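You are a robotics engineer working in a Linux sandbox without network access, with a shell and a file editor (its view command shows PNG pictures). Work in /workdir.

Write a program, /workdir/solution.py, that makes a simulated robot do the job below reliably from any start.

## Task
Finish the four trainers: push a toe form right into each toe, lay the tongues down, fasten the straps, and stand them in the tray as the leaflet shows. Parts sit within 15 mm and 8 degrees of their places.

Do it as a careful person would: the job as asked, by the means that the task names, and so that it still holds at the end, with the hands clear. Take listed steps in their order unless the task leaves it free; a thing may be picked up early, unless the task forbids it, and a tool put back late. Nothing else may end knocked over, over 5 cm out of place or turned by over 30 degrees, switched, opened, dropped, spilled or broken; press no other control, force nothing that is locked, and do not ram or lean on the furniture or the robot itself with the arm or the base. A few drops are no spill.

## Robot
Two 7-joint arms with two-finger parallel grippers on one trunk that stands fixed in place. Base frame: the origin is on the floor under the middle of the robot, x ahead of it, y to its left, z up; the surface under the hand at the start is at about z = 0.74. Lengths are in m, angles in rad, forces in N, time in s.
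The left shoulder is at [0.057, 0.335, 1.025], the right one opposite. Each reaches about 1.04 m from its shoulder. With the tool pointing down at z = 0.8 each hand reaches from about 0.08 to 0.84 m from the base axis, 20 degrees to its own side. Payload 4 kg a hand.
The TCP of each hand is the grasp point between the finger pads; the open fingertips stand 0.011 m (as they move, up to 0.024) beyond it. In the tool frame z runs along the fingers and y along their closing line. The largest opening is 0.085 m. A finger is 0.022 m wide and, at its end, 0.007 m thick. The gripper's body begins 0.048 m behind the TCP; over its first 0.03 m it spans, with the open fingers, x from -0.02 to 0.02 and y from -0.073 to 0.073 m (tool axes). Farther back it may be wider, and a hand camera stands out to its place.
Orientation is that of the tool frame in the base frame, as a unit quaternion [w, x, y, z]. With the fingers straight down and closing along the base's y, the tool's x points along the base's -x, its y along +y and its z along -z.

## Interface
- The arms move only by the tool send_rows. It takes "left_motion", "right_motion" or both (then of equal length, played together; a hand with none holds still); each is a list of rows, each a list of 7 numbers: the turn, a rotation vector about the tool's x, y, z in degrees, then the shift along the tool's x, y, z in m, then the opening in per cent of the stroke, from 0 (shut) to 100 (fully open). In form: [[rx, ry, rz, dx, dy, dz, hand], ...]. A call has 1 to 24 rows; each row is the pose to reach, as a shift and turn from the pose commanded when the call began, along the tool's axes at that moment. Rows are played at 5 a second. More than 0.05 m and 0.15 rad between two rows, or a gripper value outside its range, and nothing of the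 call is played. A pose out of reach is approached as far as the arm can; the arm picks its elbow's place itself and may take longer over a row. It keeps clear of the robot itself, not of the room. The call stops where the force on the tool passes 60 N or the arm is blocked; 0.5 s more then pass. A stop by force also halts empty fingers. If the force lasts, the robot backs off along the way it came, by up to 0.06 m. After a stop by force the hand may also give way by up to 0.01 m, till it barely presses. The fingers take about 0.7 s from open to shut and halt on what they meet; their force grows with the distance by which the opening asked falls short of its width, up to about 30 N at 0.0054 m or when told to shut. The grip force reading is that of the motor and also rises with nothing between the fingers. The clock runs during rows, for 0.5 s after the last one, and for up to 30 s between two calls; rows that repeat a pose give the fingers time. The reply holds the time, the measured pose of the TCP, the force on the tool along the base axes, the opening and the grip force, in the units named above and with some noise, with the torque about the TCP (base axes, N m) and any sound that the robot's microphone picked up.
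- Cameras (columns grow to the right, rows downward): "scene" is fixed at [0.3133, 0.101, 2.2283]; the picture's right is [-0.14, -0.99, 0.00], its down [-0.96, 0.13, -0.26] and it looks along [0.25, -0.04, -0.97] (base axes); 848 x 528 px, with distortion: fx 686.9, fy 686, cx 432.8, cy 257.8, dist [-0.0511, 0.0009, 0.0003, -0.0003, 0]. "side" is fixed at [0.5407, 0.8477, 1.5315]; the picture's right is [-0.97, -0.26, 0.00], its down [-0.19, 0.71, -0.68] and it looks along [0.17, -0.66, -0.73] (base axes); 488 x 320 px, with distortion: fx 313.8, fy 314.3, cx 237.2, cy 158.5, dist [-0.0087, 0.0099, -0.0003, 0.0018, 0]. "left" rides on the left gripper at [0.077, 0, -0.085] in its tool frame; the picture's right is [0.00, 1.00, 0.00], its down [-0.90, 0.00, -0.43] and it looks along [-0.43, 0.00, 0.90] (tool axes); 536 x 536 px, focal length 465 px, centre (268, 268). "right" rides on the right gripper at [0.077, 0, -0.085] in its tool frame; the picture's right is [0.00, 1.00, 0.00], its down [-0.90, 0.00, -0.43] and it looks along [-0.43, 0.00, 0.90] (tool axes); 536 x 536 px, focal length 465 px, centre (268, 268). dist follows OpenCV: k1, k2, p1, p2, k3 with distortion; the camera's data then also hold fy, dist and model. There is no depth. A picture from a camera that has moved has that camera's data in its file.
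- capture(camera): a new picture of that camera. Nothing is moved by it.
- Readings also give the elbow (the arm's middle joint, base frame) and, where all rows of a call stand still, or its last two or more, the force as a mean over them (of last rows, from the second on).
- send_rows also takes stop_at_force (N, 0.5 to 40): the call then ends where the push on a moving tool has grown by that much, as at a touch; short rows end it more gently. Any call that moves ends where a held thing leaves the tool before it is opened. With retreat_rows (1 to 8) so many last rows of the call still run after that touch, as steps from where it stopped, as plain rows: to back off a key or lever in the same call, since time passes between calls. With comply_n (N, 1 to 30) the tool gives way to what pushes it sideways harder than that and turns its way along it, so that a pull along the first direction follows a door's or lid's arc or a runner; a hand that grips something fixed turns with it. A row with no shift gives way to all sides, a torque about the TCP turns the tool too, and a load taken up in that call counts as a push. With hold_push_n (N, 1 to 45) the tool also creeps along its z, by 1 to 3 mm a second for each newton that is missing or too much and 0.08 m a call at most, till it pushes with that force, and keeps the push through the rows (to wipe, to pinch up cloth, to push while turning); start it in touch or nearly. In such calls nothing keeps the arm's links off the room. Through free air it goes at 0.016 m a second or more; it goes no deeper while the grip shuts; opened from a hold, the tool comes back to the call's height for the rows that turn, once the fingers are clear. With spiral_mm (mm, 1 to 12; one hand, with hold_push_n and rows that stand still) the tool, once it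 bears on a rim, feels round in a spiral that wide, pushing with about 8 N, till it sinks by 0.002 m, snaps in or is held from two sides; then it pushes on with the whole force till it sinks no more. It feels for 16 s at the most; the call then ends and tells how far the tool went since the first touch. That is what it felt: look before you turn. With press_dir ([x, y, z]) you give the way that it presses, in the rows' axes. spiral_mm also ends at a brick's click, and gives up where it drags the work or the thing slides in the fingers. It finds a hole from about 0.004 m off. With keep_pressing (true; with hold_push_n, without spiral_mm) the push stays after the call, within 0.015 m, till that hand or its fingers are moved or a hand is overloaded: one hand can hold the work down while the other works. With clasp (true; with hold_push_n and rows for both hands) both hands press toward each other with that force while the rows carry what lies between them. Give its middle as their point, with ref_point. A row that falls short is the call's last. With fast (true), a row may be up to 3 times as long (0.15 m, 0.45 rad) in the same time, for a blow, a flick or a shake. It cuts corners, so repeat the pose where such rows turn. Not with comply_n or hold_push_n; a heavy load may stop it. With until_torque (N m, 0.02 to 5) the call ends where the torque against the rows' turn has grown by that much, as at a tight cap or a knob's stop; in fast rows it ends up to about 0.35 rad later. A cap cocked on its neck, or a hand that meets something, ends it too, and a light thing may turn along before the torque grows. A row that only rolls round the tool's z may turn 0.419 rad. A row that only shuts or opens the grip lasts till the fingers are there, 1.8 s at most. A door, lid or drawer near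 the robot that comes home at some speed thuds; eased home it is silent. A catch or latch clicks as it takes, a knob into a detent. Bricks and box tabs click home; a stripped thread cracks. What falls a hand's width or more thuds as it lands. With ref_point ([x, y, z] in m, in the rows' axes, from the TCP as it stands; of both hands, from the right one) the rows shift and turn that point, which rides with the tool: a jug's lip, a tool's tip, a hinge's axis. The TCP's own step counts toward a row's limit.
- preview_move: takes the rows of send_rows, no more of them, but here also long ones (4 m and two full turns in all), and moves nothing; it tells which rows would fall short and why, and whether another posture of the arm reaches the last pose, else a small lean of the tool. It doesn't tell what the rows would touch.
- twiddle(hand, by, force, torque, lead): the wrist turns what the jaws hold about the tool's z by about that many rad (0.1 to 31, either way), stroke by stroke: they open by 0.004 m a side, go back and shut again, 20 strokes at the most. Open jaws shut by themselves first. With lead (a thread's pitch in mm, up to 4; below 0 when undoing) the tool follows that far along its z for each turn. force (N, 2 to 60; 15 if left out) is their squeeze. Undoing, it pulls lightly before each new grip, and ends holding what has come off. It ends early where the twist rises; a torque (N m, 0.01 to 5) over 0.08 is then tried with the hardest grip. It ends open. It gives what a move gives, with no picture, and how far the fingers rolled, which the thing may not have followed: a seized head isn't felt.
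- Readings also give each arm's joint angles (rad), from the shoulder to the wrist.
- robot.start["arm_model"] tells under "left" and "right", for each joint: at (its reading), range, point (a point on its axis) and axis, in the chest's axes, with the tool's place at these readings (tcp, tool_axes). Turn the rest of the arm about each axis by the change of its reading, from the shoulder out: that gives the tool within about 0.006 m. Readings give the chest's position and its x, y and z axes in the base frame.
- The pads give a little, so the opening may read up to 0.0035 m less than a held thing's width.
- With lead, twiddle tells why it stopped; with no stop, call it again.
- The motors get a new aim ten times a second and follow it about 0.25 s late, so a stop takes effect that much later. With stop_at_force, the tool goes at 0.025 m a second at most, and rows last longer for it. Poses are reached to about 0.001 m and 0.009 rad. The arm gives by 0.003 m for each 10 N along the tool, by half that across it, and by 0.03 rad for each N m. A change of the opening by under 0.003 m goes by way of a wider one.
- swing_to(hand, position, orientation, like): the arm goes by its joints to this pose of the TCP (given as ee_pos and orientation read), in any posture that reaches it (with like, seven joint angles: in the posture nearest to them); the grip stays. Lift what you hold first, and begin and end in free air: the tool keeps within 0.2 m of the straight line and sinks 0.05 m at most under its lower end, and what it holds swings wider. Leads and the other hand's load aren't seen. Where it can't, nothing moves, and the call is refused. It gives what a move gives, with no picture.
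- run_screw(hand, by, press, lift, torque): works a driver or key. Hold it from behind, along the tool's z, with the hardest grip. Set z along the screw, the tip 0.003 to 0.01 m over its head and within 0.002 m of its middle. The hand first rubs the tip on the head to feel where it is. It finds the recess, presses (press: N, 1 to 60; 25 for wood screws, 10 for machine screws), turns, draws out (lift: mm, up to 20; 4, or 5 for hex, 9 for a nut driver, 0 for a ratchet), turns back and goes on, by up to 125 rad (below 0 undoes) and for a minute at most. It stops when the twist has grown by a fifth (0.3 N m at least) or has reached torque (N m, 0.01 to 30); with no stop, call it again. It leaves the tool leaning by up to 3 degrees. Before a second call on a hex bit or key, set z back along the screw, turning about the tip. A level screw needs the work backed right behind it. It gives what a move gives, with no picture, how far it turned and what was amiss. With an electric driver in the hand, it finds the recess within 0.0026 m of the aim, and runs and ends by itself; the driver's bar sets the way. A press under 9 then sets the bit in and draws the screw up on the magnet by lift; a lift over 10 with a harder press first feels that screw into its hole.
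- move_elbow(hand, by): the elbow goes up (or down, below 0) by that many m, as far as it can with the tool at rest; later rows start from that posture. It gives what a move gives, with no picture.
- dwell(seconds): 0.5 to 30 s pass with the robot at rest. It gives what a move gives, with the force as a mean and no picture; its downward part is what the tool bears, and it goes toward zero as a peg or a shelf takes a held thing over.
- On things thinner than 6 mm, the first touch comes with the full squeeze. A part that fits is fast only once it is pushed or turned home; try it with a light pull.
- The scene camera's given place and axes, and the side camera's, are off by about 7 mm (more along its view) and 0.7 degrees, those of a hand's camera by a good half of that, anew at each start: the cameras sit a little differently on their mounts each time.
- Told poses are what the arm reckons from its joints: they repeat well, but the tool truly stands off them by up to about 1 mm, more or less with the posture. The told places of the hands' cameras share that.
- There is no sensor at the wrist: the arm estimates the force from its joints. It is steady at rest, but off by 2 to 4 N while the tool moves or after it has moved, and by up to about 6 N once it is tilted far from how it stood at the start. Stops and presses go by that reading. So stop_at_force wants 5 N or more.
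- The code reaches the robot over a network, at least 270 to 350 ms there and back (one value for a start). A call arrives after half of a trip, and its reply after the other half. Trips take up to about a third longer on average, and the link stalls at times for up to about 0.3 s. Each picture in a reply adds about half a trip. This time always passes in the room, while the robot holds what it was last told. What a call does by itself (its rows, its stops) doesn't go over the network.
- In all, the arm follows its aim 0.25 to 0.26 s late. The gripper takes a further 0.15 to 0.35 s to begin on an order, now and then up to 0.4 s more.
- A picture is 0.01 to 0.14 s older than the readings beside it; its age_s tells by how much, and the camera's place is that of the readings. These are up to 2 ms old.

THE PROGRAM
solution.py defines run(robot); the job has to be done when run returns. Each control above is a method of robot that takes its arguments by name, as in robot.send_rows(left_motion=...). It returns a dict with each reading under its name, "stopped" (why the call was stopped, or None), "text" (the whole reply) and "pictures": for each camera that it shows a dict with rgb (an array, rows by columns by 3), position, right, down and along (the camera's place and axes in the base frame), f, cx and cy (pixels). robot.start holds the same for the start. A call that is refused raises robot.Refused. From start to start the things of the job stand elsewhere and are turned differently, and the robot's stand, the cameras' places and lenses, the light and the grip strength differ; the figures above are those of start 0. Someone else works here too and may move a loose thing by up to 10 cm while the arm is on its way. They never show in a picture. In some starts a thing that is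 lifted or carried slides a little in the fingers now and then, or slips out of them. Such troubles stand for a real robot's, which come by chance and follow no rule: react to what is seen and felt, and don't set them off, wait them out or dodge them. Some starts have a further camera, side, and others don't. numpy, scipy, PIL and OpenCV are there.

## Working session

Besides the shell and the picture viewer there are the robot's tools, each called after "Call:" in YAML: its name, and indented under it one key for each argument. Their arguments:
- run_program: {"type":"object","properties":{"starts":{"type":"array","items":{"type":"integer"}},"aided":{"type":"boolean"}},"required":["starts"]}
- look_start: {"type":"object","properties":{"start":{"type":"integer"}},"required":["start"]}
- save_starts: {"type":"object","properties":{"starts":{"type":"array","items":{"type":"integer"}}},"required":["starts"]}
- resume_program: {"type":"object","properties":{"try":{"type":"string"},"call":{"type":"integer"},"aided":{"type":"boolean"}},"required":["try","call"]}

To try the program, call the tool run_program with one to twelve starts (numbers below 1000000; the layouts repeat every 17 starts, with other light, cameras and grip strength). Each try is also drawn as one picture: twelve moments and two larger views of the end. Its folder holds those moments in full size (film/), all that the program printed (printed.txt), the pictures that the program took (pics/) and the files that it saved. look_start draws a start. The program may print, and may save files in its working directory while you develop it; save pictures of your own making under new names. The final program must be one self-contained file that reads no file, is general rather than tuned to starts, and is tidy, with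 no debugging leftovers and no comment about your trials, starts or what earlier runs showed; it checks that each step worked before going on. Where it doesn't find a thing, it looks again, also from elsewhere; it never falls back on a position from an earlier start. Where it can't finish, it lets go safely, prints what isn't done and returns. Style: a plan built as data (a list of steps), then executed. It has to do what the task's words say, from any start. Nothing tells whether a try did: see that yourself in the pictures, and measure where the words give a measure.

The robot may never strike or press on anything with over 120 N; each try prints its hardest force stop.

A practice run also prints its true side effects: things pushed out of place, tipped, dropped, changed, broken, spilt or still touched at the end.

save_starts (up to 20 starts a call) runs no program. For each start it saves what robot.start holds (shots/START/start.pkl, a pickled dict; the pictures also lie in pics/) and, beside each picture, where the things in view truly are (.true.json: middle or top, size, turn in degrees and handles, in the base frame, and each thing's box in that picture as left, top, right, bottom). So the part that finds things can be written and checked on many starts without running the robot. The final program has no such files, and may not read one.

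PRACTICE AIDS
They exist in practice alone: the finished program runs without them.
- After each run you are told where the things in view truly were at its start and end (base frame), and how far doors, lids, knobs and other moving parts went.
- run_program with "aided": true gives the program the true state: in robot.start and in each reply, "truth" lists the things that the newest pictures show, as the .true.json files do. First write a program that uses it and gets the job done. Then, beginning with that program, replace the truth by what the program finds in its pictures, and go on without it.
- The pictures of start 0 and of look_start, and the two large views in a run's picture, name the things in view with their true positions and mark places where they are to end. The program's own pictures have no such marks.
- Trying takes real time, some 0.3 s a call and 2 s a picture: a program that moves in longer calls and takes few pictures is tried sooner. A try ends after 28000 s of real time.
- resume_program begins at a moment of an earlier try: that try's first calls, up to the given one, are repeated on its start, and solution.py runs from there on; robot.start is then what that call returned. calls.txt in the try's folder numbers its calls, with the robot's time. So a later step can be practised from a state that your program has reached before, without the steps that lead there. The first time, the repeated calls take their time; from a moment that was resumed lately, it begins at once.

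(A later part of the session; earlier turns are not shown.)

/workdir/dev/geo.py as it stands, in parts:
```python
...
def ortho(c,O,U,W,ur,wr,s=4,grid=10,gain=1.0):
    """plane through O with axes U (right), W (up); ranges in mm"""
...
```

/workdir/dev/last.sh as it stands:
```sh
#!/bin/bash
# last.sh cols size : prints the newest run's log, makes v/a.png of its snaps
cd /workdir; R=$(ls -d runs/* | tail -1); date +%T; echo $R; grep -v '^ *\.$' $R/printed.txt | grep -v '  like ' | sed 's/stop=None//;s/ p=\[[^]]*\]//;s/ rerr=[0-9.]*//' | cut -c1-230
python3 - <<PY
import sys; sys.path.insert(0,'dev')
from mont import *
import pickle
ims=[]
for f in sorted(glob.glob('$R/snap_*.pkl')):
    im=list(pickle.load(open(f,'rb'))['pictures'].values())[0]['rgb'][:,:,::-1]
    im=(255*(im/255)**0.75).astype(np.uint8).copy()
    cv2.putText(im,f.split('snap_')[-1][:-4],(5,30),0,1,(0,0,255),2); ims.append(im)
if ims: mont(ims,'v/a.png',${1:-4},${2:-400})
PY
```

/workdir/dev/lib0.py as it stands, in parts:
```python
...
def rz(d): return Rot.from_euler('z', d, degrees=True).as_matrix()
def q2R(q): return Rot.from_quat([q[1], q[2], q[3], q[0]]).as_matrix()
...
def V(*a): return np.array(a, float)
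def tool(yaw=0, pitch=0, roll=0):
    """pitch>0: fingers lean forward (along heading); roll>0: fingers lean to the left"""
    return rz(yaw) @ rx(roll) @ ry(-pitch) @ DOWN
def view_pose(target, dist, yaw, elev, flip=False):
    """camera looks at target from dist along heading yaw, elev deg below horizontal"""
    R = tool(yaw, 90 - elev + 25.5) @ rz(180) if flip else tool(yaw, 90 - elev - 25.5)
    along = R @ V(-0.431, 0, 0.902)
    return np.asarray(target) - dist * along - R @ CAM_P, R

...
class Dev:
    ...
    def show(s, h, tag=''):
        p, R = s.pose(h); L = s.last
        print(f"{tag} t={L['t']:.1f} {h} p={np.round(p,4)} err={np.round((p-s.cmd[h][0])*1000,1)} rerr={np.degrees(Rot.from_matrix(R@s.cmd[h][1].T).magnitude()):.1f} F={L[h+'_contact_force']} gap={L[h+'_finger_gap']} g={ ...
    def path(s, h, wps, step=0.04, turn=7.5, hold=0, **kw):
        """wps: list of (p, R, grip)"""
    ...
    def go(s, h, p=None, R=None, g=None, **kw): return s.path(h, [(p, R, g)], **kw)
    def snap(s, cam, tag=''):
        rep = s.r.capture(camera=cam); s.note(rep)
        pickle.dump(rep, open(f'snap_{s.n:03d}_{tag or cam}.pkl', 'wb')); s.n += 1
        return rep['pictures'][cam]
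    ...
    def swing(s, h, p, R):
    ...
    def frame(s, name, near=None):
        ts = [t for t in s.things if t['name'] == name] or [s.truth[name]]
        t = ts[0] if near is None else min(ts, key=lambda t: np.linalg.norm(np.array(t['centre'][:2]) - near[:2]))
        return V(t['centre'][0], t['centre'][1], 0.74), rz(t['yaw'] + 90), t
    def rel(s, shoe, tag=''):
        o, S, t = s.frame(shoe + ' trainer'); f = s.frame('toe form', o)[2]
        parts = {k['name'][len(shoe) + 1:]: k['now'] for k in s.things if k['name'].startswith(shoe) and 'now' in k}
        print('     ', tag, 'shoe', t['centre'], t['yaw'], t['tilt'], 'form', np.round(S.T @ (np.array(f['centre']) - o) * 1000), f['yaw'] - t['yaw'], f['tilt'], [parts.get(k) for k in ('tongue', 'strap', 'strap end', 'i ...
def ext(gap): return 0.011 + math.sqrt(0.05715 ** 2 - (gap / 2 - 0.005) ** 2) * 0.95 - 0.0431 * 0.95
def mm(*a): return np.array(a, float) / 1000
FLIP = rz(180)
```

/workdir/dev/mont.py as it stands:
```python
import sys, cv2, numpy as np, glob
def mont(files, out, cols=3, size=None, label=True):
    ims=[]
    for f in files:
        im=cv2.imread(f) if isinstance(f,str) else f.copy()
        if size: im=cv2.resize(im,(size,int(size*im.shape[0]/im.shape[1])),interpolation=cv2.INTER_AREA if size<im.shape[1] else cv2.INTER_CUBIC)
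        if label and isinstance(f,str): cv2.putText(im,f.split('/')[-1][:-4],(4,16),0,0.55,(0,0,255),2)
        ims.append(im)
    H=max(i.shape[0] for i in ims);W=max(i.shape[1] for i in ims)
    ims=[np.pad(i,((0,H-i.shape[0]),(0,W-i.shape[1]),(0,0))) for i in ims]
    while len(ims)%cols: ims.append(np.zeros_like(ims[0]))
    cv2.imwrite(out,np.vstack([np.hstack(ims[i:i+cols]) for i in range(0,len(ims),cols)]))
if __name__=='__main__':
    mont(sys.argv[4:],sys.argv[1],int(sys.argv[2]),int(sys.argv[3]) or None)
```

Call:
resume_program:
  try: "005_start5"
  call: 34
  aided: true

```text
start 5: the program ran to its end; ended at 140 s after 42 calls; force stops 3, the hardest at 70 N; side effects: none; picture: runs/006_start5/film.png
truly, at the start (base frame, m): pair tray middle [0.714, 0.081, 0.752], turned -89.0 degrees; blue left trainer middle [0.696, 0.362, 0.793], turned -86.0 degrees; toe form middle [0.977, 0.515, 0.76], turned -78.0 degrees; blue right trainer middle [0.679, 0.487, 0.793], turned -91.0 degrees; toe form middle [0.892, 0.302, 0.76], turned -179.0 degrees; green left trainer middle [0.697, -0.377, 0.793], turned -111.0 degrees; toe form middle [0.879, -0.202, 0.76], turned -4.0 degrees; green right trainer middle [0.688, -0.221, 0.793], turned -96.0 degrees; toe form middle [0.914, -0.356, 0.76], turned 147.0 degrees; green right strap end middle [0.7, -0.144, 0.88], turned to 68.8 degrees (shut 0.0, open 70.0); blue left strap end middle [0.704, 0.286, 0.88], turned to 68.8 degrees (shut 0.0, open 70.0); green right inner collar middle [0.657, -0.189, 0.812], turned to -0.0 degrees (shut 0.0, open 28.0); blue left inner collar middle [0.663, 0.332, 0.812], turned to -0.0 degrees (shut 0.0, open 28.0); green right strap middle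 [0.698, -0.162, 0.824], turned to 86.0 degrees (shut 0.0, open 88.0); green right outer collar middle [0.651, -0.246, 0.812], turned to -0.0 degrees (shut 0.0, open 28.0); blue left strap middle [0.703, 0.303, 0.824], turned to 86.0 degrees (shut 0.0, open 88.0)
truly, at the end (base frame, m): pair tray middle [0.714, 0.081, 0.752], turned -89.0 degrees; blue left trainer middle [0.71, 0.424, 0.793], turned -98.0 degrees; toe form middle [0.759, 0.414, 0.783], turned -97.0 degrees; blue right trainer middle [0.677, 0.51, 0.793], turned -93.0 degrees; toe form middle [0.892, 0.302, 0.76], turned -179.0 degrees; green left trainer middle [0.697, -0.377, 0.793], turned -111.0 degrees; toe form middle [0.879, -0.202, 0.76], turned -4.0 degrees; green right trainer middle [0.688, -0.221, 0.793], turned -96.0 degrees; toe form middle [0.914, -0.356, 0.76], turned 147.0 degrees; blue left strap middle [0.711, 0.407, 0.825], turned to -0.0 degrees (shut 0.0, open 88.0); blue left tongue middle [0.706, 0.426, 0.821], turned to 1.1 degrees (shut 0.0, open 75.0); blue right tongue middle [0.701, 0.508, 0.845], turned to 60.0 degrees (shut 0.0, open 75.0); blue left inner collar middle [0.672, 0.402, 0.812], turned to -0.0 degrees (shut 0.0, open 28.0); blue left strap end middle [0.718, 0.456, 0.811], turned to -0.0 degrees (shut 0.0, open 70.0); blue left outer collar middle [0.68, 0.458, 0.812], turned to -0.0 degrees (shut 0.0, open 28.0); blue right outer collar middle [0.641, 0.483, 0.812], turned to -0.0 degrees (shut 0.0, open 28.0)
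truly, parts that move: green right strap end turns from 0 (shut) to 70 (open) degrees: 68.8 at the start, 68.8 to 68.8 on the way, 68.8 at the end; blue left strap end turns from 0 (shut) to 70 (open) degrees: 68.8 at the start, -0 to 70 on the way, -0 at the end; green right inner collar turns from 0 (shut) to 28 (open) degrees: -0 at the start, -0 to -0 on the way, -0 at the end; blue left inner collar turns from 0 (shut) to 28 (open) degrees: -0 at the start, -0 to 13.1 on the way, -0 at the end; green right strap turns from 0 (shut) to 88 (open) degrees: 86 at the start, 86 to 86 on the way, 86 at the end; green right outer collar turns from 0 (shut) to 28 (open) degrees: -0 at the start, -0 to -0 on the way, -0 at the end; blue left strap turns from 0 (shut) to 88 (open) degrees: 86 at the start, -0 to 87.5 on the way, -0 at the end; blue left outer collar turns from 0 (shut) to 28 (open) degrees: -0 at the start, -0 to 6.8 on the way, -0 at the end
ssed its limit at 66 N (the readings are from after the stop); the commanded pose is now the measured one ['stopped in row 9 (left hand): the force on the tool passed its limit at 66 N (the readings are from after the stop); the commanded pose is now the measured one']
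       shoe [0.718, 0.399, 0.799] -100.0 11 form [50. -3. 50.] 2.0 11 [0.0, -0.0, -0.0, -0.0, -0.0]
(42, 55) t=135.7 left p=[0.7093 0.3928 0.8577] err=[0. 0. 0.] rerr=0.0 F=[1.7, 0.0, -1.4] gap=0.0 g=17.5 stop=stopped in row 8 (left hand): the force on the tool passed its limit at 61 N (the readings are from after the stop); the commanded pose is now the measured one ['stopped in row 8 (left hand): the force on the tool passed its limit at 61 N (the readings are from after the stop); the commanded pose is now the measured one']
       shoe [0.718, 0.402, 0.793] -99.0 0 form [50. -3. 43.] 1.0 1 [-0.0, -0.0, -0.0, -0.0, -0.0]
       shoe [0.71, 0.424, 0.793] -98.0 0 form [50. -3. 43.] 1.0 1 [1.1, -0.0, -0.0, -0.0, -0.0]
                                                                                                                                                                                                                                                                                                                                                                                                                                                                                                                                                                                                                                                                                                                                                                                                                                                                                                                                                                                                                                                                                                                                                                                                                                                                                                                                                                                                                                                                                                                                                            .
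```

```bash
/workdir/dev/last.sh 4 400 | cut -c1-170
```

```text
14:46:11
runs/006_start5
 t=75.6 right err=[ 0.1  0.  -0.2] F=[-2.6, 0.7, -0.6] gap=0.0851 g=0.0  ['the right upper arm leant on something, up to 13 N']
 t=81.0 left err=[-0.5 -0.5 -0.4] F=[0.8, -0.9, 1.4] gap=0.0 g=17.8  []
50 t=82.7 left err=[ 0.  -0.4  0.1] F=[2.7, 0.1, 2.3] gap=0.0425 g=0.1  []
       shoe [0.706, 0.362, 0.793] -87.0 0 form [50. -1. 43.] 2.0 1 [59.9, 87.1, 69.7, -0.0, -0.0]
70 t=84.4 left err=[ 0.6 -0.9  2.7] F=[3.0, 0.2, 5.7] gap=0.0596 g=0.0  []
       shoe [0.705, 0.363, 0.793] -87.0 0 form [52. -2. 46.] 2.0 1 [62.0, 87.2, 69.7, -0.0, -0.0]
80 t=86.1 left err=[ 0.2 -0.8  2.8] F=[3.0, 0.3, 6.6] gap=0.0697 g=0.1  []
       shoe [0.703, 0.363, 0.796] -87.0 2 form [53. -2. 51.] 2.0 1 [71.1, 87.2, 69.8, -0.0, -0.0]
90 t=87.8 left err=[-0.8 -0.4  2.5] F=[1.3, -0.6, 7.3] gap=0.0743 g=0.0  []
       shoe [0.703, 0.363, 0.797] -86.0 3 form [52. -4. 50.] 1.0 4 [75.0, 87.2, 69.8, -0.0, -0.0]
100 t=89.5 left err=[-1.2 -0.3  3.5] F=[1.0, -1.0, 9.1] gap=0.0752 g=0.1  []
       shoe [0.703, 0.364, 0.797] -86.0 3 form [52. -4. 50.] 2.0 4 [75.0, 87.3, 69.8, -0.0, -0.0]
 t=98.4 left err=[ 1.7 -0.1  3.3] F=[2.6, 0.2, 6.7] gap=0.0 g=11.9  []
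100 t=99.8 left err=[ 1.4 -0.3  5.5] F=[1.6, 0.6, 7.7] gap=0.0 g=12.0  []
       shoe [0.702, 0.363, 0.793] -87.0 0 form [50. -4. 43.] 1.0 1 [57.9, 87.4, 69.9, -0.0, -0.0]
120 t=101.5 left err=[ 0.3 -0.1  6.7] F=[-2.5, -0.5, 11.7] gap=0.0 g=11.8  []
       shoe [0.702, 0.363, 0.793] -87.0 0 form [50. -4. 43.] 1.0 1 [39.4, 87.4, 69.9, -0.0, -0.0]
135 t=103.9 left err=[-0.7 -0.4  0. ] F=[0.0, 0.6, -0.4] gap=0.0 g=17.6  []
       shoe [0.715, 0.364, 0.793] -87.0 0 form [50. -4. 43.] 1.0 1 [6.5, 87.4, 70.0, -0.0, -0.0]
145 t=105.1 left err=[-0.8 -0.4 -0.8] F=[1.7, -0.2, -0.2] gap=0.0 g=17.6  []
       shoe [0.715, 0.364, 0.793] -87.0 0 form [50. -4. 43.] 1.0 1 [3.5, 87.4, 70.0, -0.0, -0.0]
152 t=106.5 left err=[ 1.1 -0.1  1.4] F=[2.2, 0.9, 3.1] gap=0.0 g=12.0  []
       shoe [0.715, 0.364, 0.793] -87.0 0 form [50. -4. 43.] 1.0 1 [-0.0, 87.5, 70.0, -0.0, -0.0]
156 t=107.7 left err=[ 2.  -0.1  4.6] F=[3.9, 0.7, 6.0] gap=0.0 g=12.0  []
       shoe [0.715, 0.364, 0.793] -87.0 0 form [50. -4. 43.] 1.0 1 [-0.0, 87.5, 70.0, -0.0, -0.0]
       shoe [0.715, 0.364, 0.793] -87.0 0 form [50. -4. 43.] 1.0 1 [-0.0, 87.5, 70.0, -0.0, -0.0]
 t=112.1 left err=[-0.  -0.2 -0. ] F=[0.3, -1.1, 0.5] gap=0.0 g=17.5  []
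       shoe [0.715, 0.364, 0.793] -87.0 0 form [50. -4. 43.] 1.0 1 [-0.0, 79.4, 63.5, -0.0, -0.0]
(-80, 100) t=114.0 left err=[-0.3 -0.5  0.2] F=[0.7, 0.1, 0.2] gap=0.0 g=17.7  []
       shoe [0.715, 0.364, 0.793] -87.0 0 form [50. -4. 43.] 1.0 1 [-0.0, 67.7, 54.2, -0.0, -0.0]
(-60, 102) t=115.8 left err=[-0.4 -0.1 -0.7] F=[0.4, -1.5, 0.1] gap=0.0 g=17.5  []
       shoe [0.715, 0.364, 0.793] -87.0 0 form [50. -4. 43.] 1.0 1 [-0.0, 58.4, 46.7, -0.0, -0.0]
(-40, 102) t=117.5 left err=[-0.1  0.2 -0. ] F=[0.1, -1.0, 0.5] gap=0.0 g=17.5  []
       shoe [0.715, 0.364, 0.793] -87.0 0 form [50. -4. 43.] 1.0 1 [-0.0, 37.0, 29.6, -0.0, -0.0]
(-20, 100) t=120.0 left err=[-0.8  0.1 -0.3] F=[1.0, -1.2, 0.7] gap=0.0 g=17.5  []
       shoe [0.715, 0.364, 0.793] -87.0 0 form [50. -4. 43.] 1.0 1 [-0.0, 14.3, 11.4, -0.0, -0.0]
(0, 98) t=121.7 left err=[ 0.1  0.  -1. ] F=[0.6, -1.3, -1.0] gap=0.0 g=17.9  []
       shoe [0.713, 0.373, 0.793] -93.0 0 form [50. -4. 43.] 2.0 1 [-0.0, 6.2, 5.0, -0.0, -0.0]
(20, 98) t=124.0 left err=[ 0.7 -1.4  2.2] F=[0.7, -3.8, 3.7] gap=0.0 g=18.0  []
       shoe [0.712, 0.386, 0.795] -98.0 3 form [50. -5. 46.] 1.0 3 [-0.0, 6.2, 4.9, -0.0, -0.0]
(35, 94) t=125.5 left err=[ 1.  -2.5  6.3] F=[-0.3, -4.5, 8.6] gap=0.0 g=11.9  []
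       shoe [0.713, 0.395, 0.8] -98.0 12 form [50. -5. 51.] 1.0 12 [-0.0, -0.0, -0.0, -0.0, -0.0]
   SHORT [ 0.0026 -0.0028  0.0228] ["left joints allow a turn about the tool's z of: [3.316, -3.491]", 'stops so far: 2']
(48, 80) t=127.8 left err=[0. 0. 0.] F=[-5.6, -6.0, 28.5] gap=0.0 g=12.2  []
       shoe [0.714, 0.402, 0.803] -99.0 19 form [50. -4. 55.] 2.0 19 [-0.0, -0.0, -0.0, -0.0, -0.0]
(50, 55) t=129.9 left err=[0. 0. 0.] F=[-0.5, -0.7, 4.8] gap=0.0 g=17.7 stop=stopped in row 6 (left hand): the force on the tool passed its limit at 70 N (the readings ar
       shoe [0.716, 0.403, 0.802] -99.0 18 form [50. -5. 54.] 2.0 18 [0.0, -0.0, -0.0, -0.0, -0.0]
(46, 55) t=132.8 left err=[0. 0. 0.] F=[-1.1, -1.6, 4.2] gap=0.0 g=12.4 stop=stopped in row 9 (left hand): the force on the tool passed its limit at 66 N (the readings ar
       shoe [0.718, 0.399, 0.799] -100.0 11 form [50. -3. 50.] 2.0 11 [0.0, -0.0, -0.0, -0.0, -0.0]
(42, 55) t=135.7 left err=[0. 0. 0.] F=[1.7, 0.0, -1.4] gap=0.0 g=17.5 stop=stopped in row 8 (left hand): the force on the tool passed its limit at 61 N (the readings are
       shoe [0.718, 0.402, 0.793] -99.0 0 form [50. -3. 43.] 1.0 1 [-0.0, -0.0, -0.0, -0.0, -0.0]
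       shoe [0.71, 0.424, 0.793] -98.0 0 form [50. -3. 43.] 1.0 1 [1.1, -0.0, -0.0, -0.0, -0.0]
```

View /workdir/v/a.png

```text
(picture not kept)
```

```bash
cd /workdir/dev && cat > e6.py <<'EOF'

def run(robot):
    d = Dev(robot); h = 'left'; N = 'blue left'
    d.go(h, d.cmd[h][0] + V(-0.015, 0, 0.003)); d.go(h, d.cmd[h][0] + V(-0.02, 0, 0.12)); d.snap('left')
    o, S, _ = d.frame(N + ' trainer')
    print(d.last['right_joint angles'], d.last['right_elbow'])
    p, R = view_pose(o + V(0, 0, 0.09), 0.40, 25, 15, False)
    d.go('right', d.cmd['right'][0] + V(-0.1, 0, 0.1)); d.swing('right', p, R)
    R = S @ tool(0, 10) @ FLIP
    def tip(x, y, z, R, gap=0): return o + S @ mm(x, y, z) - R[:, 2] * ext(gap), R, gap / 0.085 * 100
    d.path(h, [tip(-50, 0, 190, R), tip(62, 0, 180, R), tip(62, 0, 128, R)]); d.show(h)
    for x, z in ((35, 128), (15, 124), (0, 118), (-10, 112), (-14, 106), (-14, 102)):
        d.path(h, [tip(x, 0, z, R)], step=0.006); d.show(h, str((x, z))); d.rel(N)
    d.path(h, [tip(0, 0, 190, R)]); d.snap('right'); d.rel(N)
    R = S @ tool(0, 5) @ FLIP
    d.path(h, [tip(3, -100, 190, R), tip(3, -100, 150, R)]); d.rel(N)
    for y, z in ((-75, 145), (-55, 135), (-40, 122), (-28, 112), (-20, 105), (-18, 100), (-18, 97), (-18, 94), (-18, 91), (-18, 88)):
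        d.path(h, [tip(6, y, z, R)], step=0.006); d.show(h, str((y, z))); d.rel(N)
    d.path(h, [tip(6, -18, 140, R)]); d.snap('right'); d.rel(N)
    # push the tongue up from behind
    R = S @ tool(0, 20) @ FLIP
    d.path(h, [tip(-58, 0, 140, R), tip(-58, 0, 88, R)], step=0.02); d.show(h); d.rel(N)
    for x, z in ((-40, 88), (-32, 92), (-26, 102), (-20, 112)):
        d.path(h, [tip(x, 0, z, R)], step=0.004); d.show(h, str((x, z))); d.rel(N)
    d.path(h, [tip(-50, 0, 112, R), tip(-50, 0, 170, R)]); d.rel(N)
    o, S, _ = d.frame(N + ' trainer')
    # pull on the strap: pinch its edges
    R = S @ tool(0, 10) @ FLIP
    d.path(h, [tip(-32, 0, 150, R, 0.085)], hold=3); d.path(h, [tip(-32, 0, 52, R, 0.085)], step=0.015); d.show(h); d.rel(N)
    d.go(h, g=0, hold=2); d.show(h, 'grip'); d.rel(N); d.snap(h); d.snap('right')
    d.go(h, d.cmd[h][0] + V(0, 0, 0.05), step=0.015); d.show(h, 'lift'); d.rel(N)
    d.go(h, d.cmd[h][0] + V(0, -0.12, 0), step=0.03); d.show(h, 'move'); d.rel(N); d.snap(h)
    print(' ' * 1500 + '.')
EOF
cat lib0.py e6.py > ../solution.py
python3 - <<'EOF'
from geo import *
from lib0 import q2R
ims=[]
for f,ax in (('001_right',0),('002_right',1),('001_right',1)):
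    r=pickle.load(open(f'../runs/006_start5/snap_{f}.pkl','rb'));R=q2R(r['left_orientation']);p=np.array(r['left_ee_pos'])
    ims.append(ortho(r['pictures']['right'],p,R[:,ax],-R[:,2],(-110,120),(-40,220),s=2.5,gain=1.6))
cv2.imwrite('../v/b.png',np.hstack(ims[:2]))
ims=[]
for s in range(17):
    c=pickle.load(open(f'../shots/{s}/start.pkl','rb'))['pictures']['scene']
    ims.append(ortho(c,[0,0,0.74],[0,-1,0],[1,0,0],(440,545),(470,1270),s=1,grid=50))
cv2.imwrite('../v/c.png',np.hstack(ims))
EOF
```

```text
Traceback (most recent call last):
  File "<stdin>", line 5, in <module>
KeyError: 'left_orientation'
```

Call:
resume_program:
  try: "005_start5"
  call: 34
  aided: true

```text
start 5: the program ran to its end; ended at 129 s after 41 calls; force stops 0; side effects: fin navy l is still touched; fin navy l outer is still touched; fin navy l inner is still touched; picture: runs/007_start5/film.png
truly, at the start (base frame, m): pair tray middle [0.714, 0.081, 0.752], turned -89.0 degrees; blue left trainer middle [0.696, 0.362, 0.793], turned -86.0 degrees; toe form middle [0.977, 0.515, 0.76], turned -78.0 degrees; blue right trainer middle [0.679, 0.487, 0.793], turned -91.0 degrees; toe form middle [0.892, 0.302, 0.76], turned -179.0 degrees; green left trainer middle [0.697, -0.377, 0.793], turned -111.0 degrees; toe form middle [0.879, -0.202, 0.76], turned -4.0 degrees; green right trainer middle [0.688, -0.221, 0.793], turned -96.0 degrees; toe form middle [0.914, -0.356, 0.76], turned 147.0 degrees; green right strap end middle [0.7, -0.144, 0.88], turned to 68.8 degrees (shut 0.0, open 70.0); blue left strap end middle [0.704, 0.286, 0.88], turned to 68.8 degrees (shut 0.0, open 70.0); green right inner collar middle [0.657, -0.189, 0.812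], turned to -0.0 degrees (shut 0.0, open 28.0); blue left inner collar middle [0.663, 0.332, 0.812], turned to -0.0 degrees (shut 0.0, open 28.0); green right strap middle [0.698, -0.162, 0.824], turned to 86.0 degrees (shut 0.0, open 88.0); green right outer collar middle [0.651, -0.246, 0.812], turned to -0.0 degrees (shut 0.0, open 28.0); blue left strap middle [0.703, 0.303, 0.824], turned to 86.0 degrees (shut 0.0, open 88.0)
truly, at the end (base frame, m): pair tray middle [0.714, 0.081, 0.752], turned -89.0 degrees; blue left trainer middle [0.724, 0.242, 0.842], turned -87.0 degrees; blue right trainer middle [0.679, 0.487, 0.793], turned -91.0 degrees; toe form middle [0.892, 0.302, 0.76], turned -179.0 degrees; green left trainer middle [0.697, -0.377, 0.793], turned -111.0 degrees; toe form middle [0.879, -0.202, 0.76], turned -4.0 degrees; green right trainer middle [0.688, -0.221, 0.793], turned -96.0 degrees; toe form middle [0.914, -0.356, 0.76], turned 147.0 degrees; blue left outer collar middle [0.688, 0.269, 0.862], turned to -0.0 degrees (shut 0.0, open 28.0); blue left inner collar middle [0.691, 0.212, 0.862], turned to -0.0 degrees (shut 0.0, open 28.0); blue left tongue middle [0.72, 0.243, 0.871], turned to 2.4 degrees (shut 0.0, open 75.0); blue left strap middle [0.728, 0.225, 0.874], turned to -0.0 degrees (shut 0.0, open 88.0); blue left strap end middle [0.725, 0.275, 0.861], turned to -0.0 degrees (shut 0.0, open 70.0); blue right outer collar middle [0.644, 0.459, 0.812], turned to -0.0 degrees (shut 0.0, open 28.0); blue right tongue middle [0.703, 0.486, 0.845], turned to 60.0 degrees (shut 0.0, open 75.0); blue right inner collar middle [0.645, 0.516, 0.812], turned to -0.0 degrees (shut 0.0, open 28.0)
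truly, parts that move: green right strap end turns from 0 (shut) to 70 (open) degrees: 68.8 at the start, 68.8 to 68.8 on the way, 68.8 at the end; blue left strap end turns from 0 (shut) to 70 (open) degrees: 68.8 at the start, -0 to 69.7 on the way, -0 at the end; green right inner collar turns from 0 (shut) to 28 (open) degrees: -0 at the start, -0 to -0 on the way, -0 at the end; blue left inner collar turns from 0 (shut) to 28 (open) degrees: -0 at the start, -0 to -0 on the way, -0 at the end; green right strap turns from 0 (shut) to 88 (open) degrees: 86 at the start, 86 to 86 on the way, 86 at the end; green right outer collar turns from 0 (shut) to 28 (open) degrees: -0 at the start, -0 to -0 on the way, -0 at the end; blue left strap turns from 0 (shut) to 88 (open) degrees: 86 at the start, -0 to 87.2 on the way, -0 at the end; blue left tongue turns from 0 (shut) to 75 (open) degrees: 59.9 at the start, -0 to 59.9 on the way, 2.4 at the end
1 [2.6, 0.0, 0.0, -0.0, -0.0]
       shoe [0.724, 0.364, 0.793] -87.0 0 form [49. -1. 43.] 2.0 1 [2.6, 0.0, 0.0, -0.0, -0.0]
 t=122.1 left p=[0.6902 0.3619 0.8024] err=[ 0.1 -0.3 -0.5] rerr=0.4 F=[0.5, 0.6, 0.1] gap=0.0851 g=0.0 stop=None []
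       shoe [0.724, 0.364, 0.793] -87.0 0 form [49. -1. 43.] 2.0 1 [2.6, 0.0, 0.0, -0.0, -0.0]
grip t=124.0 left p=[0.6903 0.3623 0.8024] err=[ 0.2  0.1 -0.5] rerr=0.2 F=[0.6, 0.1, -1.4] gap=0.0733 g=21.3 stop=None []
       shoe [0.724, 0.363, 0.793] -87.0 0 form [49. -1. 43.] 2.0 1 [2.5, -0.0, -0.0, -0.0, -0.0]
lift t=126.8 left p=[0.6905 0.3622 0.8521] err=[ 0.4 -0.  -0.8] rerr=0.3 F=[1.0, -0.2, -3.6] gap=0.0733 g=22.0 stop=None []
       shoe [0.724, 0.362, 0.842] -87.0 0 form [49.  0. 92.] 2.0 1 [2.5, -0.0, -0.0, -0.0, -0.0]
move t=128.6 left p=[0.6904 0.2422 0.8521] err=[ 0.3 -0.  -0.8] rerr=0.3 F=[0.5, 0.6, -3.1] gap=0.0733 g=21.6 stop=None []
       shoe [0.724, 0.243, 0.842] -87.0 0 form [49. -1. 92.] 2.0 1 [2.4, -0.0, -0.0, -0.0, -0.0]
                                                                                                                                                                                                                                                                                                                                                                                                                                                                                                                                                                                                                                                                                                                                                                                                                                                                                                                                                                                                                                                                                                                                                                                                                                                                                                                                                                                                                                                                                                                                                            .
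```

```bash
/workdir/dev/last.sh 6 320 | cut -c1-170
```

```text
14:51:28
runs/007_start5
[-0.281, 1.094, -1.084, 1.66, -0.602, 0.274, 2.114] [0.414, -0.4421, 1.223]
 t=78.7 left err=[ 0.5 -0.9 -0.7] F=[0.7, 0.0, -0.1] gap=0.0 g=17.9  []
(35, 128) t=80.6 left err=[ 0.6 -0.2 -0.6] F=[0.7, -0.1, 0.2] gap=0.0 g=17.7  []
       shoe [0.71, 0.363, 0.793] -87.0 0 form [50. -1. 43.] 2.0 1 [50.8, 87.1, 69.7, -0.0, -0.0]
(15, 124) t=82.3 left err=[ 0.2 -0.3 -0.5] F=[1.8, 0.6, 0.7] gap=0.0 g=18.0  []
       shoe [0.71, 0.363, 0.793] -87.0 0 form [50. -1. 43.] 2.0 1 [30.9, 87.1, 69.7, -0.0, -0.0]
(0, 118) t=83.8 left err=[ 0.4 -0.6 -0.5] F=[2.0, 0.9, -0.4] gap=0.0 g=18.0  []
       shoe [0.71, 0.363, 0.793] -87.0 0 form [50. -1. 43.] 2.0 1 [19.1, 87.1, 69.7, -0.0, -0.0]
(-10, 112) t=85.2 left err=[ 0.3 -0.9 -0.5] F=[0.6, 1.0, -0.1] gap=0.0 g=17.8  []
       shoe [0.71, 0.363, 0.793] -87.0 0 form [50. -1. 43.] 2.0 1 [11.4, 87.1, 69.7, -0.0, -0.0]
(-14, 106) t=86.5 left err=[ 0.1 -1.  -0.7] F=[1.8, 0.9, -0.2] gap=0.0 g=17.8  []
       shoe [0.71, 0.363, 0.793] -87.0 0 form [50. -1. 43.] 2.0 1 [3.4, 87.1, 69.7, -0.0, -0.0]
(-14, 102) t=87.7 left err=[ 0.5 -0.6  0. ] F=[0.6, 0.8, 1.2] gap=0.0 g=12.2  []
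       shoe [0.71, 0.363, 0.793] -87.0 0 form [50. -1. 43.] 2.0 1 [-0.0, 87.2, 69.7, -0.0, -0.0]
       shoe [0.71, 0.363, 0.793] -87.0 0 form [50. -1. 43.] 2.0 1 [-0.0, 87.2, 69.7, -0.0, -0.0]
       shoe [0.71, 0.363, 0.793] -87.0 0 form [50. -1. 43.] 2.0 1 [-0.0, 87.2, 69.7, -0.0, -0.0]
(-75, 145) t=93.8 left err=[-0.1  0.1 -1.2] F=[0.3, -1.0, 0.2] gap=0.0 g=17.4  []
       shoe [0.71, 0.363, 0.793] -87.0 0 form [50. -1. 43.] 2.0 1 [-0.0, 77.1, 61.7, -0.0, -0.0]
(-55, 135) t=95.5 left err=[ 0.3 -0.1 -0.2] F=[0.5, -0.6, -0.4] gap=0.0 g=17.9  []
       shoe [0.71, 0.363, 0.793] -87.0 0 form [50. -1. 43.] 2.0 1 [-0.0, 62.6, 50.1, -0.0, -0.0]
(-40, 122) t=97.2 left err=[ 0.6 -0.9 -0.8] F=[0.4, 0.3, 0.5] gap=0.0 g=18.2  []
       shoe [0.71, 0.363, 0.793] -87.0 0 form [50. -1. 43.] 2.0 1 [-0.0, 50.3, 40.3, -0.0, -0.0]
(-28, 112) t=98.7 left err=[ 0.3  0.2 -0.8] F=[0.4, -0.3, 1.0] gap=0.0 g=18.0  []
       shoe [0.71, 0.363, 0.793] -87.0 0 form [50. -1. 43.] 2.0 1 [-0.0, 35.7, 28.6, -0.0, -0.0]
(-20, 105) t=100.2 left err=[ 0.8  0.1 -0.2] F=[1.6, -0.6, 0.0] gap=0.0 g=18.3  []
       shoe [0.71, 0.363, 0.793] -87.0 0 form [50. -1. 43.] 2.0 1 [-0.0, 22.1, 17.6, -0.0, -0.0]
(-18, 100) t=101.3 left err=[ 0.4 -0.1 -1.1] F=[0.7, 0.2, 0.4] gap=0.0 g=17.9  []
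       shoe [0.71, 0.363, 0.793] -87.0 0 form [50. -1. 43.] 2.0 1 [-0.0, 11.7, 9.4, -0.0, -0.0]
(-18, 97) t=102.4 left err=[ 0.2 -0.1 -0.7] F=[0.8, 0.8, 0.6] gap=0.0 g=18.2  []
       shoe [0.71, 0.363, 0.793] -87.0 0 form [50. -1. 43.] 2.0 1 [-0.0, 7.9, 6.3, -0.0, -0.0]
(-18, 94) t=103.5 left err=[-0.  -0.5 -1.4] F=[-0.4, 1.0, 0.6] gap=0.0 g=17.7  []
       shoe [0.71, 0.363, 0.793] -87.0 0 form [50. -1. 43.] 2.0 1 [-0.0, -0.0, -0.0, -0.0, -0.0]
(-18, 91) t=104.7 left err=[ 0.6 -0.4  0.2] F=[-0.2, 1.1, 1.7] gap=0.0 g=17.3  []
       shoe [0.71, 0.363, 0.793] -87.0 0 form [50. -1. 43.] 2.0 1 [-0.0, -0.0, -0.0, -0.0, -0.0]
(-18, 88) t=105.8 left err=[ 0.6 -0.3  2.8] F=[-0.9, 0.9, 6.6] gap=0.0 g=17.5  []
       shoe [0.71, 0.363, 0.793] -87.0 0 form [50. -1. 43.] 2.0 1 [-0.0, -0.0, -0.0, -0.0, -0.0]
       shoe [0.71, 0.363, 0.793] -87.0 0 form [50. -1. 43.] 2.0 1 [-0.0, -0.0, -0.0, -0.0, -0.0]
 t=109.9 left err=[ 0.5 -0.6 -0.5] F=[0.3, 0.1, 0.2] gap=0.0 g=17.6  []
       shoe [0.71, 0.363, 0.793] -87.0 0 form [50. -1. 43.] 2.0 1 [-0.0, -0.0, -0.0, -0.0, -0.0]
(-40, 88) t=111.9 left err=[-0.1 -0.3 -1.1] F=[-0.1, -0.9, -1.2] gap=0.0 g=17.7  []
       shoe [0.71, 0.363, 0.793] -87.0 0 form [50. -1. 43.] 2.0 1 [2.5, -0.0, -0.0, -0.0, -0.0]
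(-32, 92) t=113.4 left err=[ 0.3  0.3 -1.4] F=[-2.1, -0.6, -0.3] gap=0.0 g=12.4  []
       shoe [0.72, 0.363, 0.793] -87.0 0 form [49. -1. 43.] 2.0 1 [2.6, 0.0, 0.0, -0.0, -0.0]
(-26, 102) t=114.9 left err=[ 0.5 -0.1 -0.3] F=[-0.9, -1.1, -2.0] gap=0.0 g=18.0  []
       shoe [0.724, 0.364, 0.793] -87.0 0 form [49. -1. 43.] 2.0 1 [2.6, 0.0, 0.0, -0.0, -0.0]
(-20, 112) t=116.4 left err=[ 0.6 -0.2 -0.7] F=[-0.5, -0.1, -2.8] gap=0.0 g=17.8  []
       shoe [0.724, 0.364, 0.793] -87.0 0 form [49. -1. 43.] 2.0 1 [2.6, 0.0, 0.0, -0.0, -0.0]
       shoe [0.724, 0.364, 0.793] -87.0 0 form [49. -1. 43.] 2.0 1 [2.6, 0.0, 0.0, -0.0, -0.0]
 t=122.1 left err=[ 0.1 -0.3 -0.5] F=[0.5, 0.6, 0.1] gap=0.0851 g=0.0  []
       shoe [0.724, 0.364, 0.793] -87.0 0 form [49. -1. 43.] 2.0 1 [2.6, 0.0, 0.0, -0.0, -0.0]
grip t=124.0 left err=[ 0.2  0.1 -0.5] F=[0.6, 0.1, -1.4] gap=0.0733 g=21.3  []
       shoe [0.724, 0.363, 0.793] -87.0 0 form [49. -1. 43.] 2.0 1 [2.5, -0.0, -0.0, -0.0, -0.0]
lift t=126.8 left err=[ 0.4 -0.  -0.8] F=[1.0, -0.2, -3.6] gap=0.0733 g=22.0  []
       shoe [0.724, 0.362, 0.842] -87.0 0 form [49.  0. 92.] 2.0 1 [2.5, -0.0, -0.0, -0.0, -0.0]
move t=128.6 left err=[ 0.3 -0.  -0.8] F=[0.5, 0.6, -3.1] gap=0.0733 g=21.6  []
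       shoe [0.724, 0.243, 0.842] -87.0 0 form [49. -1. 92.] 2.0 1 [2.4, -0.0, -0.0, -0.0, -0.0]
```

View /workdir/v/b.png

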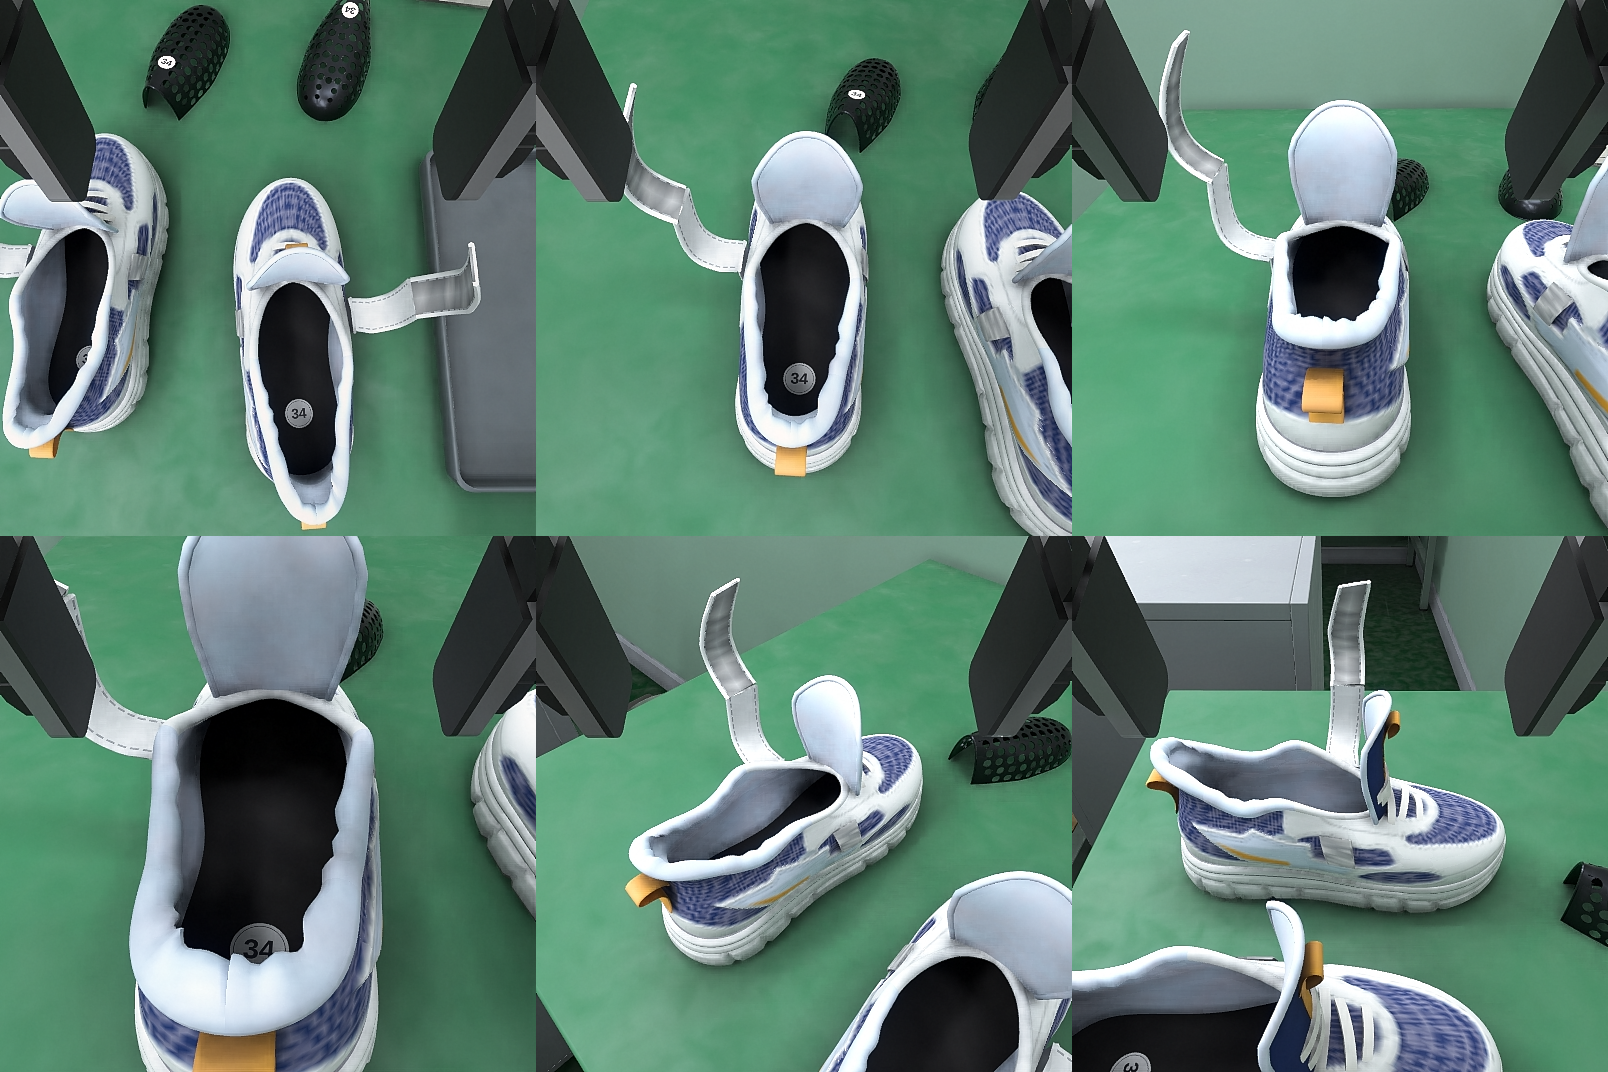

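View /workdir/v/c.png

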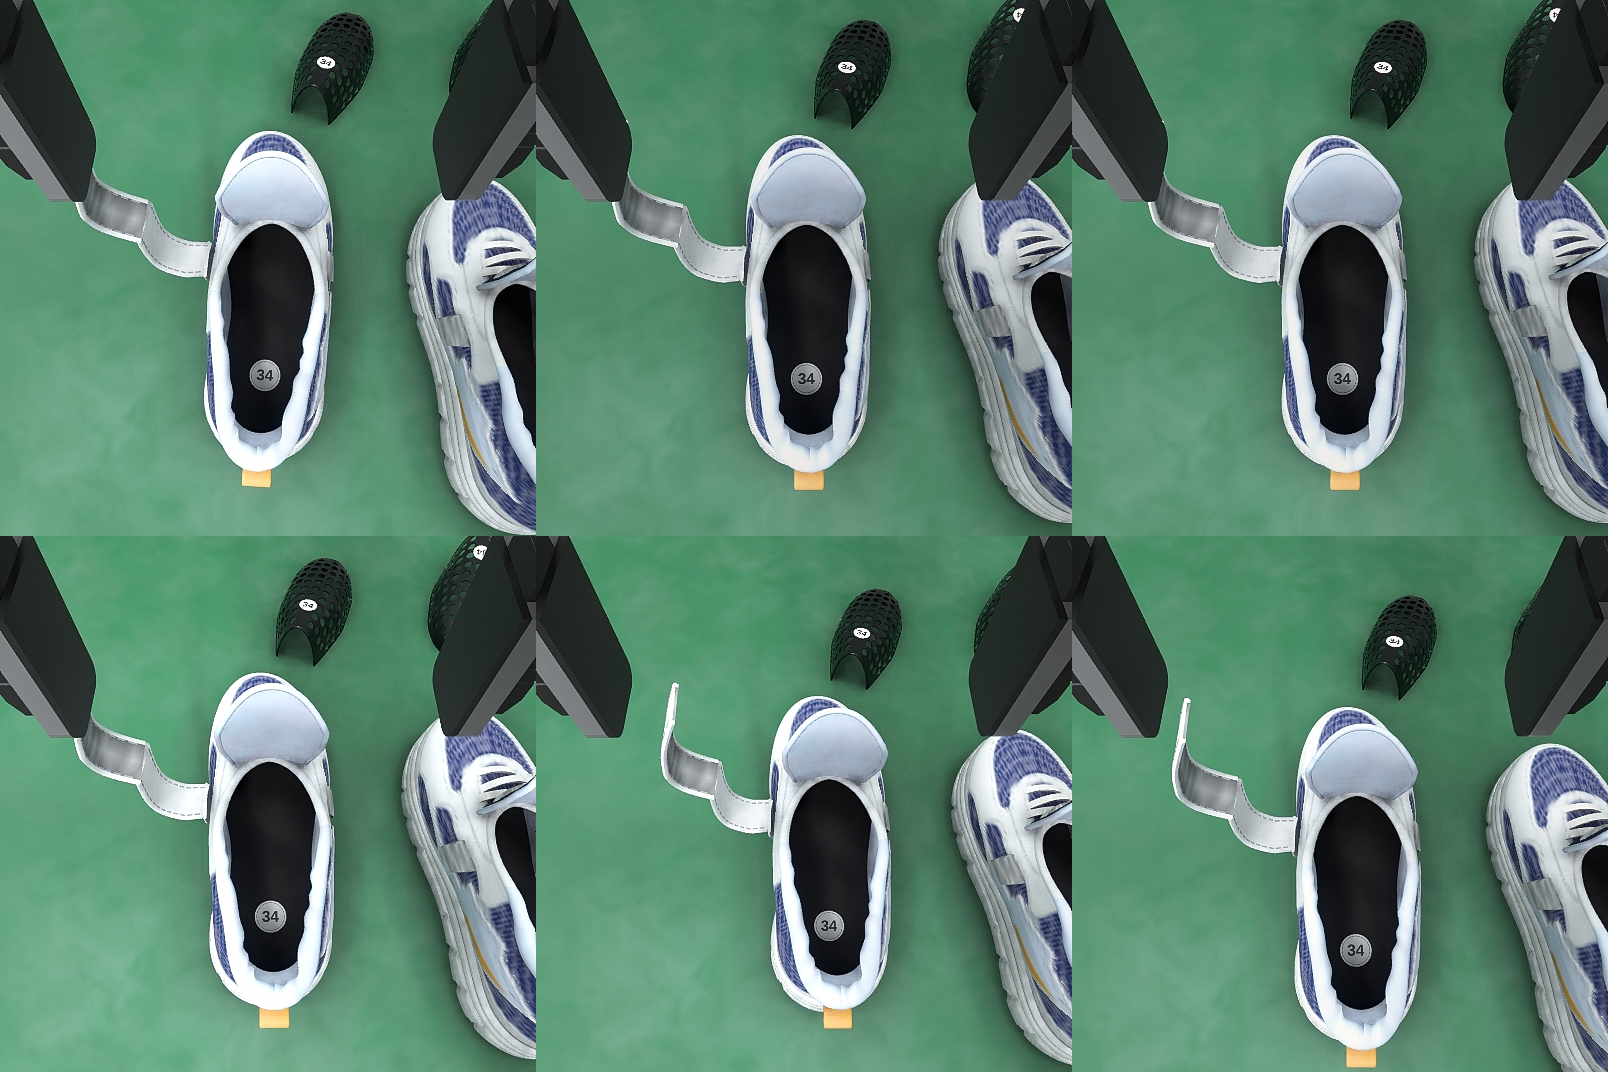

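```bash
cd /workdir/dev && grep "^100 t=89" ../runs/006_start5/printed.txt | cut -c1-80; python3 - <<'EOF'
from geo import *
from lib0 import *
ims=[]
S=rz(3)
l=[l for l in open('../runs/006_start5/printed.txt') if l.startswith('100 t=89')][0]
p1=np.array(l.split('p=[')[1].split(']')[0].split(),float)
l=[l for l in open('../runs/006_start5/printed.txt') if l.startswith('(-40, 102)')][0]
p2=np.array(l.split('p=[')[1].split(']')[0].split(),float)
for f,ax,p,R in (('001_right',0,p1,S@tool(90,0)@FLIP),('003_right',1,p2,S@tool(0,0)@FLIP)):
    r=pickle.load(open(f'../runs/006_start5/snap_{f}.pkl','rb'))
    ims.append(ortho(r['pictures']['right'],p,R[:,ax],-R[:,2],(-110,120),(-40,220),s=2.5,gain=1.6))
print(r.keys())
cv2.imwrite('../v/b.png',np.hstack(ims[:2]))
ims=[]
for s in range(17):
    c=pickle.load(open(f'../shots/{s}/start.pkl','rb'))['pictures']['scene']
    ims.append(ortho(c,[0,0,0.74],[0,-1,0],[1,0,0],(440,545),(470,1270),s=1,grid=50))
cv2.imwrite('../v/c.png',np.hstack(ims))
EOF
```

```text
100 t=89.5 left p=[0.6589 0.3601 0.8125] err=[-1.2 -0.3  3.5] rerr=1.3 F=[1.0, -
dict_keys(['stopped', 'text', 'taken', 'truth', 'pictures'])
```

```bash
cd /workdir && python3 -c "
import cv2,numpy as np
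a=cv2.imread('v/b.png');b=cv2.imread('v/c.png');b=cv2.resize(b,None,fx=0.8,fy=0.5,interpolation=cv2.INTER_AREA)
cv2.imwrite('v/a.png',np.vstack([np.pad(a,((0,0),(0,b.shape[1]-a.shape[1]),(0,0))),b]))"
```

```text
(no output)
```

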